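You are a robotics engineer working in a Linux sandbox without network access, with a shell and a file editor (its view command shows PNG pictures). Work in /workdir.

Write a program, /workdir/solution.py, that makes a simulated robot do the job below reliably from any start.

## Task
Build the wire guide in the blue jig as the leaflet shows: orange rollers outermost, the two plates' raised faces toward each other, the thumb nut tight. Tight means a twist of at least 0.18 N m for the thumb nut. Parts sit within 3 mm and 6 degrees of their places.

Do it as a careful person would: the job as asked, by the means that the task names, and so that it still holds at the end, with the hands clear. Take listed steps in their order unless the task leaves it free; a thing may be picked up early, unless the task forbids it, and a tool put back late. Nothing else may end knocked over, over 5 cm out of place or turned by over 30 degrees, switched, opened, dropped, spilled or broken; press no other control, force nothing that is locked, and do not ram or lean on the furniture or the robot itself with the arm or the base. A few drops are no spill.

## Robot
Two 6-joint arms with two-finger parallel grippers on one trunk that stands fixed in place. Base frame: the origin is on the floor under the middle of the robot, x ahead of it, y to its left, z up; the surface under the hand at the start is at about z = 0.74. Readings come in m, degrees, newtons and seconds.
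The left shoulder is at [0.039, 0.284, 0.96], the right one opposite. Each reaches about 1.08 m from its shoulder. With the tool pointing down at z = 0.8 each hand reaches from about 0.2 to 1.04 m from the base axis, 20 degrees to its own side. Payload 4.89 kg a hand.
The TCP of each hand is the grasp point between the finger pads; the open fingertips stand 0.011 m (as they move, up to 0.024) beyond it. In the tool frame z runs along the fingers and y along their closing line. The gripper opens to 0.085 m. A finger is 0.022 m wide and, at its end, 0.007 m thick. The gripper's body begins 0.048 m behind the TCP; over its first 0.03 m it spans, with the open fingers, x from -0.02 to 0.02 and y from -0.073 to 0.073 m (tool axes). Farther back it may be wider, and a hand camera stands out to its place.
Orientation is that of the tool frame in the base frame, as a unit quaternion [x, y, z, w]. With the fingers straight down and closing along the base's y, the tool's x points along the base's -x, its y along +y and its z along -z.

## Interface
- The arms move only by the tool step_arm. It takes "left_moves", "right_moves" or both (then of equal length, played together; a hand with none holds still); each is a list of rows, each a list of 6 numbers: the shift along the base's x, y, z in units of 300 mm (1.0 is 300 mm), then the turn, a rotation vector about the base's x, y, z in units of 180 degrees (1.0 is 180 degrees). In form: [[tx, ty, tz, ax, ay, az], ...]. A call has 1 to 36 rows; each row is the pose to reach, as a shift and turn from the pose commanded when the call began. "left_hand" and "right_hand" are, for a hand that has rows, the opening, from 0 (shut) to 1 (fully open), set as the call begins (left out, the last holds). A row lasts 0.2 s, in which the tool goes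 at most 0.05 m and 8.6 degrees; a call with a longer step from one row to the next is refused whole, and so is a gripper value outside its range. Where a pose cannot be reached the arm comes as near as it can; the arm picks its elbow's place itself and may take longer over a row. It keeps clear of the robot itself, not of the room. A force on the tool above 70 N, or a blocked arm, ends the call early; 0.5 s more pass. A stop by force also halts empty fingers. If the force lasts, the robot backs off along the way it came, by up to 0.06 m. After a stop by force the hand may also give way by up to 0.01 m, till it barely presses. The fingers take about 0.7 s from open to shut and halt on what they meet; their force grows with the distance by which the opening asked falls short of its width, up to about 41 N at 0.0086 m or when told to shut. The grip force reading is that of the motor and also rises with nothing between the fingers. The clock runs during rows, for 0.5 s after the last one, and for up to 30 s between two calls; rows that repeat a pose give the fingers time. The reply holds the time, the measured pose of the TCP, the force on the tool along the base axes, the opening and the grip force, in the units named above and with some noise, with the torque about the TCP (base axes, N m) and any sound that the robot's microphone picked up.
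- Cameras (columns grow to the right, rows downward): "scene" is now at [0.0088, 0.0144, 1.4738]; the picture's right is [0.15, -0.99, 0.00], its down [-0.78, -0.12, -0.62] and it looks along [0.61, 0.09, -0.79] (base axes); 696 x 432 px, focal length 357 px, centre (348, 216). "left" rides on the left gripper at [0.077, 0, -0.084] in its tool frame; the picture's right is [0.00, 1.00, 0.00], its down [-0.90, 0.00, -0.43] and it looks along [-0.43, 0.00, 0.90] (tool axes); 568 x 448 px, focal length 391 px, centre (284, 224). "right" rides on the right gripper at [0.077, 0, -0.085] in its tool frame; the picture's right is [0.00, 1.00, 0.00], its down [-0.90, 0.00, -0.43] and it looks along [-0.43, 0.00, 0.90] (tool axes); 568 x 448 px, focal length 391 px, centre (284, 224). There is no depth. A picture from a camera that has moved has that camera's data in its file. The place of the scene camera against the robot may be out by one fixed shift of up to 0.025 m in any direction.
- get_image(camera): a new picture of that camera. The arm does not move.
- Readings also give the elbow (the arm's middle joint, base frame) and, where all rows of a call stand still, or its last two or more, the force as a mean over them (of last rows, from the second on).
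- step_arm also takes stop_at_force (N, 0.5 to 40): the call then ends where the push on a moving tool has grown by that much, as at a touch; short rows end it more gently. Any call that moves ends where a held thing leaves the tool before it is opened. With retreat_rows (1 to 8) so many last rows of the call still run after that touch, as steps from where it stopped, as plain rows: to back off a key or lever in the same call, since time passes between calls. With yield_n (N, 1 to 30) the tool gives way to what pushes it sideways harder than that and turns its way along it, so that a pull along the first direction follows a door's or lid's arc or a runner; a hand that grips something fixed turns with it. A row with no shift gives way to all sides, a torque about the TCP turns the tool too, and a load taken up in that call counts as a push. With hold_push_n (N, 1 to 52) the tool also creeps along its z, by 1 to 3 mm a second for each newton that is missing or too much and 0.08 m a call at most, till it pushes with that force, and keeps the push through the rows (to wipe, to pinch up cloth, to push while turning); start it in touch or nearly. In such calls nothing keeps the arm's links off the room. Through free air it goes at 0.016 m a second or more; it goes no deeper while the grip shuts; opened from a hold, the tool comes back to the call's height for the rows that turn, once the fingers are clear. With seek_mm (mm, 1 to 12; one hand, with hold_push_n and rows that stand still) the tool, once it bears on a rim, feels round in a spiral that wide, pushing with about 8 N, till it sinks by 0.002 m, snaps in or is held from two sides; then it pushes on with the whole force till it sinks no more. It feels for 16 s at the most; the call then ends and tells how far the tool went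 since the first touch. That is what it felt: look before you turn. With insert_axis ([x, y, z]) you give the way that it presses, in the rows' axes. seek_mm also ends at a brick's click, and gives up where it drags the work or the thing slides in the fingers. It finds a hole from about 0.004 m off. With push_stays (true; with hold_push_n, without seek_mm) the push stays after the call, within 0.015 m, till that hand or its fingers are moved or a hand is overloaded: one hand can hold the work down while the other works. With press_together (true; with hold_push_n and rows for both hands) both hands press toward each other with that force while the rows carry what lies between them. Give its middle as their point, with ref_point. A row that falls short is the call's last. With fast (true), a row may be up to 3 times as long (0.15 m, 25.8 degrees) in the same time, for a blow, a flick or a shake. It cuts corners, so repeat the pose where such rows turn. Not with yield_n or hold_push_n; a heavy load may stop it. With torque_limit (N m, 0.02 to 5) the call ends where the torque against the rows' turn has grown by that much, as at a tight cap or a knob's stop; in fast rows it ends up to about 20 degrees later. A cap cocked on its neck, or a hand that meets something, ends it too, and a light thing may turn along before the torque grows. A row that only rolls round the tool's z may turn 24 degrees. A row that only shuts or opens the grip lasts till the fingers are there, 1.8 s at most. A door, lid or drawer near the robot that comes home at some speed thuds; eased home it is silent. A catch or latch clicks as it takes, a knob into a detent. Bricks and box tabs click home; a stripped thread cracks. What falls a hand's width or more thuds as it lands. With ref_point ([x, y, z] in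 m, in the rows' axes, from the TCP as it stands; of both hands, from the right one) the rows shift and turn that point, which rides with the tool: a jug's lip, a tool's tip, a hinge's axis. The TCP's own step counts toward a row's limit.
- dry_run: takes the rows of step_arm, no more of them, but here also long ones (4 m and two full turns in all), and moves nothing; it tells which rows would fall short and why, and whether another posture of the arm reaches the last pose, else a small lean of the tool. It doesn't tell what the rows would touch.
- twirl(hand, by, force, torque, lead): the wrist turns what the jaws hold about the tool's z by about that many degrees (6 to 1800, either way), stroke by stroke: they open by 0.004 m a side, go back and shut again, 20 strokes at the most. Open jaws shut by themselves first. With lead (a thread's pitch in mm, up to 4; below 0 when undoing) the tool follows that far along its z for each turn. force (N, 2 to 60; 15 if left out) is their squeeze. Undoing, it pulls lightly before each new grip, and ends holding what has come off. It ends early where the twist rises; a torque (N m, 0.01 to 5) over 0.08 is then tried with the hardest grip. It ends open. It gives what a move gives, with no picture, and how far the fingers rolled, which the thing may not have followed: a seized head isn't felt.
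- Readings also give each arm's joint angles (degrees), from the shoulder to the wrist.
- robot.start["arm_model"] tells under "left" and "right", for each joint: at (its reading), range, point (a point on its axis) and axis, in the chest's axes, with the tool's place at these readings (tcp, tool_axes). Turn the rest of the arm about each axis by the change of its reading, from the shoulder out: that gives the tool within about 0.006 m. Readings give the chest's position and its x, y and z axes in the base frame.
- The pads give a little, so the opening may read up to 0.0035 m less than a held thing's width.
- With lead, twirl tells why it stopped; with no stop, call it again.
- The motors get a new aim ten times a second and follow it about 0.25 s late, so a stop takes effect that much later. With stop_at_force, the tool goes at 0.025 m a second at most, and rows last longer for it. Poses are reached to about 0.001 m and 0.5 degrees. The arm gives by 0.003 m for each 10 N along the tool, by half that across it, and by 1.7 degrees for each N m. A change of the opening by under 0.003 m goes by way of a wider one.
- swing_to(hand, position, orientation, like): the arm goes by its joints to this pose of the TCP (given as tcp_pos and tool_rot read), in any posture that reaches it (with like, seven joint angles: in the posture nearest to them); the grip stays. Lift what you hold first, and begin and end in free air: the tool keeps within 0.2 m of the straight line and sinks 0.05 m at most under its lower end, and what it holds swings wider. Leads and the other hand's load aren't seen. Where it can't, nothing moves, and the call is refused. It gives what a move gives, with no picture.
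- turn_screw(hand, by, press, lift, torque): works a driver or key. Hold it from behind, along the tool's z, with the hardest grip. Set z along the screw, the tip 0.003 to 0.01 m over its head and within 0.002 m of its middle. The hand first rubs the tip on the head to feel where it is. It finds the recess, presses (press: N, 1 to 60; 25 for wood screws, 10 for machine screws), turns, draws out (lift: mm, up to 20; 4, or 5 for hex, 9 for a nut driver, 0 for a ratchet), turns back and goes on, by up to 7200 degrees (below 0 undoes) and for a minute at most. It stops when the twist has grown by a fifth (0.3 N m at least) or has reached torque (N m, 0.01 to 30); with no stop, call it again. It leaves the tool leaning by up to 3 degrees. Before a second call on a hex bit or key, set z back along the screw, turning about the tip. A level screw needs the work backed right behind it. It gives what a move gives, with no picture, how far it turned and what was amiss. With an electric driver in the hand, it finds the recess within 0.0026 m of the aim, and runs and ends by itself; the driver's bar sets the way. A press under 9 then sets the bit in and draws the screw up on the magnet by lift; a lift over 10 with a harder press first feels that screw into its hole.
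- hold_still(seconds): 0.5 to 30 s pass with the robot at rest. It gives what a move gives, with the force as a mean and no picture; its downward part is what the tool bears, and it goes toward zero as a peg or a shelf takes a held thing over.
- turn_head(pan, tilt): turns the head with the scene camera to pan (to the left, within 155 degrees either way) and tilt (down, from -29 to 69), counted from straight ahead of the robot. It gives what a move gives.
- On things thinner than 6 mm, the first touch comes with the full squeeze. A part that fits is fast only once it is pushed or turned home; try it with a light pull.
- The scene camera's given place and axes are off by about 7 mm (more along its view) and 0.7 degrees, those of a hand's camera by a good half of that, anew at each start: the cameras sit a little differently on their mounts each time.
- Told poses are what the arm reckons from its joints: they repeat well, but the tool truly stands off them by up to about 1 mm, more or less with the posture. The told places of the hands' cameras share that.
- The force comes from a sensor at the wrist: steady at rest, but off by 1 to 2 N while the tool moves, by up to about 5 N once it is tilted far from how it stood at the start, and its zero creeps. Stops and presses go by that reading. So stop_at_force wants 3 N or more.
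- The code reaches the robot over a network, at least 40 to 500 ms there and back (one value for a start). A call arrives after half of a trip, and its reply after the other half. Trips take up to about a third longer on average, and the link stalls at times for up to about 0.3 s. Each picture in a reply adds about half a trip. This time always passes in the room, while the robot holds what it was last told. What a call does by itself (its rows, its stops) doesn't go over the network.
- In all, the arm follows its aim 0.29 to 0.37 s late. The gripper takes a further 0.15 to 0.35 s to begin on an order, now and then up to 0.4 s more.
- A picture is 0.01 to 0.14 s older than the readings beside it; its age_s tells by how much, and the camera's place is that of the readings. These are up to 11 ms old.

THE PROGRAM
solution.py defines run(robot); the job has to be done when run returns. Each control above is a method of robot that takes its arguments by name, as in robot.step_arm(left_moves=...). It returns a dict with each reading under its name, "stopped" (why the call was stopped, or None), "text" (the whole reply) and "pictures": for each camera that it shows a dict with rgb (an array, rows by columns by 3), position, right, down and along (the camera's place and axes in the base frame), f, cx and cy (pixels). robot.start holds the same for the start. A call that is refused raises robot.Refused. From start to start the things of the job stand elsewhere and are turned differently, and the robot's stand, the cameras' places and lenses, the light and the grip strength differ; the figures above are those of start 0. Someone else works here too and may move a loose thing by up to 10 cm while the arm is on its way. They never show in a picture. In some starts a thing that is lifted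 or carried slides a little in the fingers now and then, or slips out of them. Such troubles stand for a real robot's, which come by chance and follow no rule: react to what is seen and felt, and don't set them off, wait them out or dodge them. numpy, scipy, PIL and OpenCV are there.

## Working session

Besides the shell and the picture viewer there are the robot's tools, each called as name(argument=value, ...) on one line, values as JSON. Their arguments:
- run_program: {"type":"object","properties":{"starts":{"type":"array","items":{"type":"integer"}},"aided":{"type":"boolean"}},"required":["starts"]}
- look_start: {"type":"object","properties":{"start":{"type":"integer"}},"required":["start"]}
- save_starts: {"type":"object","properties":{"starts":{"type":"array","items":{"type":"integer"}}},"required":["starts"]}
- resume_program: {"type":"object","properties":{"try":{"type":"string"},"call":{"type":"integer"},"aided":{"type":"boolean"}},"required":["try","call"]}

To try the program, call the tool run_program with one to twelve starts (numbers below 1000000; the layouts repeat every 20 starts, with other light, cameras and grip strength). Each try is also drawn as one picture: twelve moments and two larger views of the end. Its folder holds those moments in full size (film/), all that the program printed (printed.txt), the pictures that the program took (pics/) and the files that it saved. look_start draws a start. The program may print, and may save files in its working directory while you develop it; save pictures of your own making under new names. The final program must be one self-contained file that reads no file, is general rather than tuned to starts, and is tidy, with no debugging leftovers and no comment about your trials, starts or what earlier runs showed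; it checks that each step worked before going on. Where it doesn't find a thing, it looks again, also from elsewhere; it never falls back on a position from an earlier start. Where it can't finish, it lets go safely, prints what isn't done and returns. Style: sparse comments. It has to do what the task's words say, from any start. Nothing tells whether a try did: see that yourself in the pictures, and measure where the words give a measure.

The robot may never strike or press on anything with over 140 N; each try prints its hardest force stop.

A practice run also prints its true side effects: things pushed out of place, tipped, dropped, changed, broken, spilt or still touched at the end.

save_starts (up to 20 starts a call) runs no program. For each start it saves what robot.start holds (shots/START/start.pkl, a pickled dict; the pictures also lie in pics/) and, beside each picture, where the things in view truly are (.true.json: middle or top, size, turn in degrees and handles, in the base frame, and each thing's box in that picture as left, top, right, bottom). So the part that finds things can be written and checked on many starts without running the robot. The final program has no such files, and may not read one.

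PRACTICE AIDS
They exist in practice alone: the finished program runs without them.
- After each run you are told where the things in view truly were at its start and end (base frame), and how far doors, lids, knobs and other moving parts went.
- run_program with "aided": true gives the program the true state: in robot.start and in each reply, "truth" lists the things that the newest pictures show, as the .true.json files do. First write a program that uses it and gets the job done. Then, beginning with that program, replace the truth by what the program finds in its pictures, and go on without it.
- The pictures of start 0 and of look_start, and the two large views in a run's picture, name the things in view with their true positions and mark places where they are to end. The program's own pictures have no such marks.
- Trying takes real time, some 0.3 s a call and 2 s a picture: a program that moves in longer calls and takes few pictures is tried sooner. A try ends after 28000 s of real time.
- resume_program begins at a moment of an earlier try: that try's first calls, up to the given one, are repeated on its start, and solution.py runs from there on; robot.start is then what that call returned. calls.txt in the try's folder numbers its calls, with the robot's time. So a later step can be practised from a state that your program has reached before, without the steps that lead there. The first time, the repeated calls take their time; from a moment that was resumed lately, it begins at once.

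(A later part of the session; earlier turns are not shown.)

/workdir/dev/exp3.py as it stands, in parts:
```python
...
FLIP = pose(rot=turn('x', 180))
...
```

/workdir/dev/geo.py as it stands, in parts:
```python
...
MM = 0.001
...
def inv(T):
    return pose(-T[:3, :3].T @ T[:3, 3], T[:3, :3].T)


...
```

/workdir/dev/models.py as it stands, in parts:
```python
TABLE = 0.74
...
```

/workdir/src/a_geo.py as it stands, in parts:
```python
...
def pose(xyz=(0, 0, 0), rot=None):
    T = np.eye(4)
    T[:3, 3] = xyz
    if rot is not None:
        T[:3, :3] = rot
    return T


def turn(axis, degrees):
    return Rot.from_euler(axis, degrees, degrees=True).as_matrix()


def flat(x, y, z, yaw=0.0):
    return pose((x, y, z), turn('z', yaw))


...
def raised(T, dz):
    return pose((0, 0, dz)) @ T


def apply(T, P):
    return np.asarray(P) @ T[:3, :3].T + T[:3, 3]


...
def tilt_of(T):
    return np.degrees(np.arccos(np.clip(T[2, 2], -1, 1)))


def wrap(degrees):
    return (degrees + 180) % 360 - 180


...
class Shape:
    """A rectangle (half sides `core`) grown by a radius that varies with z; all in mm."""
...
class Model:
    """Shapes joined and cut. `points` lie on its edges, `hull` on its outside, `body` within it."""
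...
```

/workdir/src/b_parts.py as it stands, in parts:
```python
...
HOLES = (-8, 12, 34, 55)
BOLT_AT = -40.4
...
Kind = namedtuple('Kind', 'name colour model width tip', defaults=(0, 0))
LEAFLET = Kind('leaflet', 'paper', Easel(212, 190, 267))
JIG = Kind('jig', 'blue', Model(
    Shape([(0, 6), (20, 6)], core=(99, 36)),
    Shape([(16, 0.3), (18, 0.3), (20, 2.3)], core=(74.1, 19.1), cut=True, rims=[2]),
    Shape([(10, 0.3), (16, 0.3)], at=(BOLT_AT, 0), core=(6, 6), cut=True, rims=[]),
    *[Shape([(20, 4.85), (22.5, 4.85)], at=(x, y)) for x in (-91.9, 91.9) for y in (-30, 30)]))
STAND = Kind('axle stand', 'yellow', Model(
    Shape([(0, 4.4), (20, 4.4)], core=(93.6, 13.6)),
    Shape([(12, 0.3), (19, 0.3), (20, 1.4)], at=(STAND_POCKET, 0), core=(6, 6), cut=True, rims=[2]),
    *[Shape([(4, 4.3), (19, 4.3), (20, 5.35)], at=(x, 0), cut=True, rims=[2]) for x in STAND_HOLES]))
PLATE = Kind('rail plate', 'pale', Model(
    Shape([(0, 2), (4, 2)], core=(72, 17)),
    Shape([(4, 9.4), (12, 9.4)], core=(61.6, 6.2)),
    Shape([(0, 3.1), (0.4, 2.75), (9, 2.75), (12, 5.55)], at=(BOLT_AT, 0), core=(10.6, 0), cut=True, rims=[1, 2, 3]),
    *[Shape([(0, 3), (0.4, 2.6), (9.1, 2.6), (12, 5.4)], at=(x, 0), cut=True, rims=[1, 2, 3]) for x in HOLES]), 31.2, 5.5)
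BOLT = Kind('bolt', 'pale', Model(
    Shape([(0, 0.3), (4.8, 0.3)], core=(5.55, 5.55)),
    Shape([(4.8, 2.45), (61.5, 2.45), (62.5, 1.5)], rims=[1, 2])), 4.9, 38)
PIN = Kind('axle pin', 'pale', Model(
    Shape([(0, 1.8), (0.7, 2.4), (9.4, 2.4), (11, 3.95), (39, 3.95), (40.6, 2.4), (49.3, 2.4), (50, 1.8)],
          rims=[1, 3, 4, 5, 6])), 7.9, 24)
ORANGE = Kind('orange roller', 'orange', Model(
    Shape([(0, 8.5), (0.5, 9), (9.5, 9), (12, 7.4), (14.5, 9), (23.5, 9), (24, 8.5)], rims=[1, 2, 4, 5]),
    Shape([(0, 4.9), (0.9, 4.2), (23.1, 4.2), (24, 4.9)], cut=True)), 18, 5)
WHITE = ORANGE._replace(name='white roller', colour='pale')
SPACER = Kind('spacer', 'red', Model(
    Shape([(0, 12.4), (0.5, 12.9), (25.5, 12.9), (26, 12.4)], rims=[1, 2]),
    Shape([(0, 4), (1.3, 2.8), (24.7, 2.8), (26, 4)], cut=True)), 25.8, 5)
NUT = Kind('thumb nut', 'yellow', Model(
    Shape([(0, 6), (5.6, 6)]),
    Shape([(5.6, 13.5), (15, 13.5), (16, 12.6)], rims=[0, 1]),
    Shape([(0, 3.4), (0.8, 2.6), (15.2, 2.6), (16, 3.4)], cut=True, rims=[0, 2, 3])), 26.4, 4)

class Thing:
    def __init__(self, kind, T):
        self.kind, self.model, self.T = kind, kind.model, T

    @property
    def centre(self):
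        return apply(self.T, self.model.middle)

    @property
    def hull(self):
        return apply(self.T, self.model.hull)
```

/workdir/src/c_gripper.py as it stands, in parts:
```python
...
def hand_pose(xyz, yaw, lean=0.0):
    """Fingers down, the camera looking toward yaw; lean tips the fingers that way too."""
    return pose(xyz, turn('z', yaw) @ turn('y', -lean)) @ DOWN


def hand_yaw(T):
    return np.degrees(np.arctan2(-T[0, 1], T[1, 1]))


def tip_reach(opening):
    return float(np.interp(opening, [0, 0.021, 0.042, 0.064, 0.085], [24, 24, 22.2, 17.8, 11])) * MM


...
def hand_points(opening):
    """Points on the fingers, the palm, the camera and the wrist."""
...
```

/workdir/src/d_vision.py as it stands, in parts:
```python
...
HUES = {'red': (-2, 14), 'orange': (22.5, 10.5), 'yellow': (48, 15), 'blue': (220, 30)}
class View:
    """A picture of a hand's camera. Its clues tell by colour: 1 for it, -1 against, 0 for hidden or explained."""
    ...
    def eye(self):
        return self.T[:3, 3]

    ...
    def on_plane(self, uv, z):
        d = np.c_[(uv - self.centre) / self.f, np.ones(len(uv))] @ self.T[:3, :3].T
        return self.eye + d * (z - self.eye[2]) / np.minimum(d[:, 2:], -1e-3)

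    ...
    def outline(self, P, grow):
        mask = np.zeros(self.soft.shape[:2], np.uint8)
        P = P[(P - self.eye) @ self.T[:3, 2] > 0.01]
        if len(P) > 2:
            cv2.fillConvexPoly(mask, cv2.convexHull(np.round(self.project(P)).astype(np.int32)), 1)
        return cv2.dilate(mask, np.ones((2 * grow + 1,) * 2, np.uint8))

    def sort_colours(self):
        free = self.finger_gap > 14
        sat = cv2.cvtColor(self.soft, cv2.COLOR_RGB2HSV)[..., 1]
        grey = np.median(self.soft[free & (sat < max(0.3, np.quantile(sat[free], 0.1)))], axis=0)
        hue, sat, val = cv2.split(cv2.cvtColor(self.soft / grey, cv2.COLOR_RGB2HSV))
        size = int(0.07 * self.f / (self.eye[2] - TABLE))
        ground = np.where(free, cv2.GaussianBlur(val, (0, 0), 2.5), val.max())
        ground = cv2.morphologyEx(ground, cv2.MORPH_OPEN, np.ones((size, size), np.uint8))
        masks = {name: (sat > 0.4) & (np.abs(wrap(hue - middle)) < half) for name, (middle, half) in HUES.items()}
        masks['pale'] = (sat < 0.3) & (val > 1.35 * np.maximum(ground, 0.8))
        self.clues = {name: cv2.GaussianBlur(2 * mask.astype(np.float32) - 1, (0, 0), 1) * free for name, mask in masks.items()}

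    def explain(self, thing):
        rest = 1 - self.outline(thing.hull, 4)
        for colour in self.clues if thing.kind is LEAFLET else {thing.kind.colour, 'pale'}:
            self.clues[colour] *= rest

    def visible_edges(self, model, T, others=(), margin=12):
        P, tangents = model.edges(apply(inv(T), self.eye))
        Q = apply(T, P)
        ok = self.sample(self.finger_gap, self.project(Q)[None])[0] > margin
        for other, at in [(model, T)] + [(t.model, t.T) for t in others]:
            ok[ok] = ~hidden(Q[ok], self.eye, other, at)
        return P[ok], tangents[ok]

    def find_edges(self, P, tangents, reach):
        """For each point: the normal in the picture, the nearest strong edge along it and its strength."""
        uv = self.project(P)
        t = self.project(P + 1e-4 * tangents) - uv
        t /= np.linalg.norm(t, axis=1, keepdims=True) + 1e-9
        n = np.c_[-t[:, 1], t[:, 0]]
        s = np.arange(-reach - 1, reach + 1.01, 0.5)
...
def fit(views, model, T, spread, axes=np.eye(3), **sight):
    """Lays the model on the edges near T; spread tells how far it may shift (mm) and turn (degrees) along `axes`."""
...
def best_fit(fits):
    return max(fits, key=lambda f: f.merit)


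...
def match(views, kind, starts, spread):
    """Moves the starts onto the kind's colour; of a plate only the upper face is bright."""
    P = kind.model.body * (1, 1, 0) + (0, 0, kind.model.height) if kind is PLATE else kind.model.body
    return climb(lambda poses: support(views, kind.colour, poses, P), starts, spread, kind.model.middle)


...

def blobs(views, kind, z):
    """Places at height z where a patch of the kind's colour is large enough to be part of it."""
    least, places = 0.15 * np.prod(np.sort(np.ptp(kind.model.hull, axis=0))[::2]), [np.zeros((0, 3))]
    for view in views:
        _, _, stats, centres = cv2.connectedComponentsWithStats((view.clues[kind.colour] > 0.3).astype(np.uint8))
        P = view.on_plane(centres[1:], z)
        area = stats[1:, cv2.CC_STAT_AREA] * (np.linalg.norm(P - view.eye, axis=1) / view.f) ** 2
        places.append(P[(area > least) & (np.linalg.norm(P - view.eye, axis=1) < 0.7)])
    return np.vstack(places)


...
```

```bash
cd /workdir && python3 - <<'E'
p='src/d_vision.py'; s=open(p).read()
a=s.index("    def sort_colours(self):"); b=s.index("    def visible_edges(")
s=s[:a]+'''    def sort_colours(self):
        free = self.finger_gap > 14
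        sat = cv2.cvtColor(self.soft, cv2.COLOR_RGB2HSV)[..., 1]
        balanced = self.soft / np.median(self.soft[free & (sat <= max(0.3, np.quantile(sat[free], 0.1)))], axis=0)
        hue, sat, _ = cv2.split(cv2.cvtColor(balanced, cv2.COLOR_RGB2HSV))
        masks = {name: (sat > 0.4) & (np.abs(wrap(hue - middle)) < half) for name, (middle, half) in HUES.items()}
        light, size = balanced.min(axis=2), int(0.07 * self.f / (self.eye[2] - TABLE))
        ground = cv2.GaussianBlur(np.where(sat > 0.3, 1, light), (0, 0), 2.5) + 9 * ~free
        ground = cv2.morphologyEx(ground.astype(np.float32), cv2.MORPH_OPEN, np.ones((size, size), np.uint8))
        masks['pale'] = (sat < 0.4) & (light > 1.35 * np.maximum(ground, 0.8))
        self.clues = {name: cv2.GaussianBlur(2 * mask.astype(np.float32) - 1, (0, 0), 1) * free for name, mask in masks.items()}

    def explain(self, things):
        for thing in things:
            covered = {thing.kind.colour: thing.hull, 'pale': thing.hull}
            if thing.kind is JIG:
                covered['pale'] = apply(thing.T, LETTERING)
            if thing.kind is LEAFLET:
                covered = dict.fromkeys(self.clues, thing.hull)
            for colour, P in covered.items():
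                self.clues[colour] *= 1 - self.outline(P, 4)

    def table_points(self):
        """Points round the largest even patch, which is the table top."""
        blurred = cv2.GaussianBlur(self.soft.mean(axis=2), (0, 0), 2)
        even = (np.hypot(*np.gradient(blurred)) < 2.5) & (self.finger_gap > 14)
        _, labels, stats, _ = cv2.connectedComponentsWithStats(cv2.erode(even.astype(np.uint8), np.ones((5, 5), np.uint8)))
        patch = np.argwhere(labels == 1 + stats[1:, cv2.CC_STAT_AREA].argmax())[:, ::-1]
        return self.on_plane(cv2.convexHull(patch.astype(np.int32))[:, 0], TABLE)[:, :2]

'''+s[b:]
a=s.index("def blobs(")
s=s[:a]+'''def blobs(views, kind, z, allowed):
    """Places at height z where a patch of the kind's colour is large enough to be part of it."""
    size = np.sort(np.ptp(kind.model.hull, axis=0))
    places = []
    for view in views:
        _, _, stats, centres = cv2.connectedComponentsWithStats((view.clues[kind.colour] > 0.3).astype(np.uint8))
        P = view.on_plane(centres[1:], z)
        area = stats[1:, cv2.CC_STAT_AREA] * (np.linalg.norm(P - view.eye, axis=1) / view.f) ** 2
        places += [p for p in P[area > 0.08 * size[1] * size[2]] if allowed(p)]
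    return places


def turned(kind, T, A):
    """The pose T turned by A about the thing's middle."""
    return T @ pose(kind.model.middle) @ A @ pose(-kind.model.middle)


def twins(kind, T):
    """Poses that cover about the same pixels as T."""
    turns = [np.eye(4), flat(0, 0, 0, 180)] if kind in (STAND, PLATE) else [np.eye(4)]
    if kind is PLATE:
        turns += [A @ FLIP for A in turns]
    return [turned(kind, T, A) for A in turns]


def find(views, kind, allowed):
    """The things of a kind that stand on the table, surest first; marks them as explained."""
    found, long = [], kind in (JIG, STAND, PLATE)
    for _ in range(4):
        places = blobs(views, kind, TABLE + kind.model.height / 2, allowed)
        if not places:
            break
        starts = [flat(x, y, TABLE, yaw) for x, y, _ in places for yaw in range(0, 180, 12 if long else 45)]
        poses, scores = match(views, kind, starts, [15, 15, 0, 0, 0, 8] if long else [5, 5, 0, 0, 0, 0])
        if scores[0] < 0.4:
            break
        best = best_fit(fit(views, kind.model, T, [3, 3, 0, 0, 0, 2 * long]) for T in twins(kind, poses[0]))
        found.append((best.share * min(scores[0], 1.5), Thing(kind, best.T)))
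        for view in views:
            view.explain([found[-1][1]])
    return [thing for _, thing in sorted(found, key=lambda f: -f[0])]


def recognise(views, kind, allowed, others):
    """Finds a part that may lie in any way, also on top of other things."""
    places = [p for z in (0.006, 0.026) for p in blobs(views, kind, TABLE + z, allowed)]
    if not places:
        return None
    ways = [turn('z', yaw) @ turn('y', 0 if kind is PLATE else 90) for yaw in range(0, 360, 15)]
    if kind in (ORANGE, WHITE, SPACER, NUT):
        ways += [np.eye(3), turn('x', 180)] * 4
    starts = np.array([pose(p - R @ kind.model.middle, R) for p in places for R in ways])
    poses, scores = match(views, kind, starts, [5, 5, 4, 5, 5, 10])
    if scores[0] < 0.2:
        return None
    distinct = []
    for T in poses[scores > 0.7 * scores[0]]:
        if len(distinct) < 6 and all(np.abs(T - U)[:3, 2 * (kind is not PLATE)].max() > 0.25 or
                                     np.linalg.norm(T[:3, 3] - U[:3, 3]) > 0.01 for U in distinct):
            distinct.append(T)
    starts = [U for T in distinct for U in twins(kind, T)]
    if kind is BOLT:
        starts = [T @ flat(0, 0, 0, spin) for T in starts for spin in (0, 30, 60)]
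    best = best_fit(fit(views, kind.model, T, [2, 2, 2, 6, 6, 6], others=others) for T in starts)
    return fit(views, kind.model, best.T, [1, 1, 1, 3, 3, 3], others=others)

'''
open(p,'w').write(s)
p='src/b_parts.py'; s=open(p).read()
s=s.replace("STAND = Kind(","POCKET = Model(Shape([(15, 0.3), (16, 0.3)], at=(BOLT_AT, 0), core=(6, 6), rims=[1]))\nLETTERING = np.array([(x, y, 20) for x in (-47, 47) for y in (-35, -26)]) * MM\nSTAND = Kind(")
s=s.replace("rims=[1, 3, 4, 5, 6])), 7.9, 24)","rims=[1, 3, 4, 5, 6])), 7.9, 22)")
s=s.replace('''

class Thing:''','''
# x, z: the place in the jig; entry: how far the part goes down over or into what takes it
Step = namedtuple('Step', 'name kind x z entry flipped', defaults=(False,))
STEPS = [Step('bolt', BOLT, BOLT_AT, 10, 6),
         Step('lower plate', PLATE, 0, 16, 57),
         *[Step(f'pin {k + 1}', PIN, HOLES[k], 16, 12) for k in (3, 2, 1, 0)],
         *[Step(f'roller {k + 1}', ORANGE if k in (0, 3) else WHITE, HOLES[k], 28, 38) for k in (3, 2, 1, 0)],
         Step('spacer', SPACER, BOLT_AT, 28, 45),
         Step('upper plate', PLATE, 0, 66, 19, True),
         Step('thumb nut', NUT, BOLT_AT, 70.4, 3)]
NUT_SEAT = 66
THREAD_PITCH = 0.8
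NUT_TORQUE = 0.25


class Thing:''')
open(p,'w').write(s)
E
cat > src/e_hand.py <<'E'

# ---------------------------------------------------------------- moving

class Trouble(Exception):
    """Something went otherwise than planned; a new look may mend it."""


class Failure(Exception):
    """The job can't be finished."""


def between(A, B, step, degrees=8):
    """Poses from A to B; the yaw takes the way that never passes 180 degrees."""
    ya, yb = hand_yaw(A), hand_yaw(B)
    Ra = turn('z', -ya) @ A[:3, :3]
    tip = Rot.from_matrix(turn('z', -yb) @ B[:3, :3] @ Ra.T).as_rotvec()
    count = int(max(1, np.ceil(np.linalg.norm(B[:3, 3] - A[:3, 3]) / step),
                    np.ceil(np.hypot(yb - ya, np.degrees(np.linalg.norm(tip))) / degrees)))
    return [pose(A[:3, 3] + s * (B[:3, 3] - A[:3, 3]), turn('z', ya + s * (yb - ya)) @ Rot.from_rotvec(s * tip).as_matrix() @ Ra)
            for s in np.arange(1, count + 1) / count]


class Hand:
    def __init__(self, robot, side):
        self.robot, self.side = robot, side
        self.sign = 1 if side == 'left' else -1
        self.base = np.array(robot.start['arm_model'][side]['point'][0][:2])
        self.part, self.held, self.width = None, None, 0.0
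        self.read(robot.start)
        picture = robot.start['pictures'][side]
        u, _, vt = np.linalg.svd(np.c_[picture['right'], picture['down'], picture['along']])
        self.mount, self.calibrated = inv(self.T) @ pose(picture['position'], u @ vt), False

    def read(self, reply):
        self.T = pose(reply[f'{self.side}_tcp_pos'], Rot.from_quat(reply[f'{self.side}_tool_rot']).as_matrix())
        self.opening = reply[f'{self.side}_opening']
        if self.part:
            self.part.T = self.T @ self.held
            if self.opening < self.width - 2 * MM or 'left the tool' in (reply['stopped'] or ''):
                name, self.part = self.part.kind.name, None
                raise Trouble(f'the {name} slipped out')
        return reply['stopped']

    def rows(self, poses):
        turns = [Rot.from_matrix(T[:3, :3] @ self.T[:3, :3].T).as_rotvec() / np.pi for T in poses]
        shifts = [(T[:3, 3] - self.T[:3, 3]) / 0.3 for T in poses]
        return {f'{self.side}_moves': np.c_[shifts, turns].tolist()}

    def play(self, poses, opening=None, **options):
        if opening is not None:
            options[f'{self.side}_hand'] = float(np.clip(opening / 0.085, 0, 1))
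        return self.read(self.robot.step_arm(**self.rows(poses), **options))

    def move(self, *goals, step=0.045, opening=None):
        poses = [T for A, B in zip((self.T,) + goals, goals) for T in between(A, B, step)] + [goals[-1]]
        size = 36 if np.ptp([hand_yaw(T) for T in [self.T] + poses]) < 160 else 20
        for k in range(0, len(poses), size):
            stopped = self.play(poses[k:k + size], None if k else opening)
            if stopped:
                raise Trouble(f'the {self.side} arm was stopped: {stopped}')
        if np.linalg.norm(self.T[:3, 3] - goals[-1][:3, 3]) > 4 * MM:
            raise Trouble(f'the {self.side} arm fell short')

    def feel(self, goal, step, force):
        """Goes to the goal or to a touch. Returns how far above the goal it ended."""
        self.play(between(self.T, goal, step)[:36], stop_at_force=force)
        return self.T[2, 3] - goal[2, 3]

    def grip(self, opening):
        self.play([self.T] * 3, opening)

    def release(self, opening):
        self.part = None
        self.grip(opening)

    def look(self):
        return View(self.robot.get_image(camera=self.side)['pictures'][self.side], self.T, self.mount, self.opening)

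    def points(self, opening):
        P = hand_points(round(opening, 3))
        return np.vstack([P, apply(self.held, self.part.model.hull)]) if self.part else P

    def near_enough(self, T):
        wrist = T[:2, 3] - 0.242 * T[:2, 2]
        return -155 < self.sign * hand_yaw(T) < 135 and 0.28 < np.linalg.norm(wrist - self.base) < 0.905

    def reaches(self, T):
        poses = between(self.T, raised(T, 0.06), 0.3, 25) + [T]
        return 'every row is in reach' in self.robot.dry_run(**self.rows(poses))['text']

    def first_in_reach(self, options, scores, pose_of=lambda option: option):
        for k in np.argsort(scores)[::-1][:12]:
            if scores[k] > -np.inf and self.reaches(pose_of(options[k])):
                return options[k]
        return None

E
cat > src/f_grasps.py <<'E'

# ---------------------------------------------------------------- grasps

Grasp = namedtuple('Grasp', 'T width cost')
STEEPEST, FLATTEST = 28, -62


def right_way_up(part):
    """The part's pose with its z upward, if it looks the same from both ends."""
    alike = part.kind in (PIN, ORANGE, WHITE, SPACER)
    return turned(part.kind, part.T, FLIP) if alike and part.T[2, 2] < 0 else part.T


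def standing_grasps(part, leans):
    """From above, the fingers on both sides of a part that stands on one of its ends."""
    kind, T, width, tip = part.kind, part.T, part.kind.width, part.kind.tip
    if T[2, 2] < 0:
        T = turned(kind, T, FLIP)
        width, tip = (38, 3) if kind is PLATE else (width, tip)
    places = (0, -20, 20) if kind is PLATE else (0,)
    for spin in range(0, 360, {PLATE: 180, BOLT: 90}.get(kind, 6)):
        for lean in leans:
            height = tip + 10 * np.cos(np.radians(lean)) + 11 * np.sin(np.radians(abs(lean)))
            for x in places:
                G = T @ hand_pose((x * MM, 0, height * MM), spin, lean) @ pose((0, 0, 10 * MM - tip_reach(width * MM)))
                yield Grasp(G, width * MM, abs(lean) / 10 + abs(x) / 10)


def corner_grasp(part, foot, axis, yaw, lean, along, beyond):
    """The fingers' lowest corner lies `along` the axis from the foot and `beyond` it (mm)."""
    R = hand_pose((0, 0, 0), yaw, lean)[:3, :3]
    corner = foot + (axis * along + np.cross(R[:, 1], axis) * -beyond) * MM
    return pose(corner - R @ (11 * MM, 0, tip_reach(part.kind.width * MM)), R)


def turning_grasps(part):
    """Grasps from which a turn about the closing line stands the part up, or lays it down if it is on its head."""
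    kind, tilt = part.kind, tilt_of(part.T)
    if tilt > 165:
        T = turned(kind, part.T, FLIP)
        for yaw in range(-150, 150, 10):
            yield Grasp(corner_grasp(part, T[:3, 3], T[:3, 2], yaw, STEEPEST, 3, 9), kind.width * MM, 0)
        return
    for T in [part.T] + [turned(kind, part.T, FLIP)] * (kind not in (BOLT, NUT)):
        tilt, axis = tilt_of(T), T[:3, 2]
        if tilt < 96:
            lean = STEEPEST * min(tilt, 90) / 90
            along = {PIN: 15, BOLT: 12}.get(kind, 3) + 22 * np.sin(np.radians(tilt - lean))
            for beyond in (11, 8, 5.5, 3):
                G = corner_grasp(part, T[:3, 3], axis, np.degrees(np.arctan2(-axis[1], -axis[0])), lean, along, beyond)
                yield Grasp(G, kind.width * MM, 1 - beyond / 11)


def lying_grasps(part):
    """From above, across a lying part or from end to end."""
    axis, length = part.T[:3, 2], part.model.height
    heading = np.degrees(np.arctan2(axis[1], axis[0]))
    for spin, width in ((0, part.kind.width * MM), (180, part.kind.width * MM), (90, length), (270, length)):
        shifts = (0, -8, 8) if width != length else (0,) * (abs(axis[2]) < 0.3)
        for shift in shifts:
            for lean in (0, 14, 26):
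                for beyond in (8, 5.5, 3):
                    tip = part.centre + axis * shift * MM + (0, 0, (11 * np.sin(np.radians(lean)) - beyond) * MM)
                    G = hand_pose(tip, heading + spin, lean) @ pose((0, 0, -tip_reach(width)))
                    yield Grasp(G, width, 1 - beyond / 8 + abs(shift) / 8 + lean / 10 + 2 * (width == length))

E
```

```text
(no output)
```

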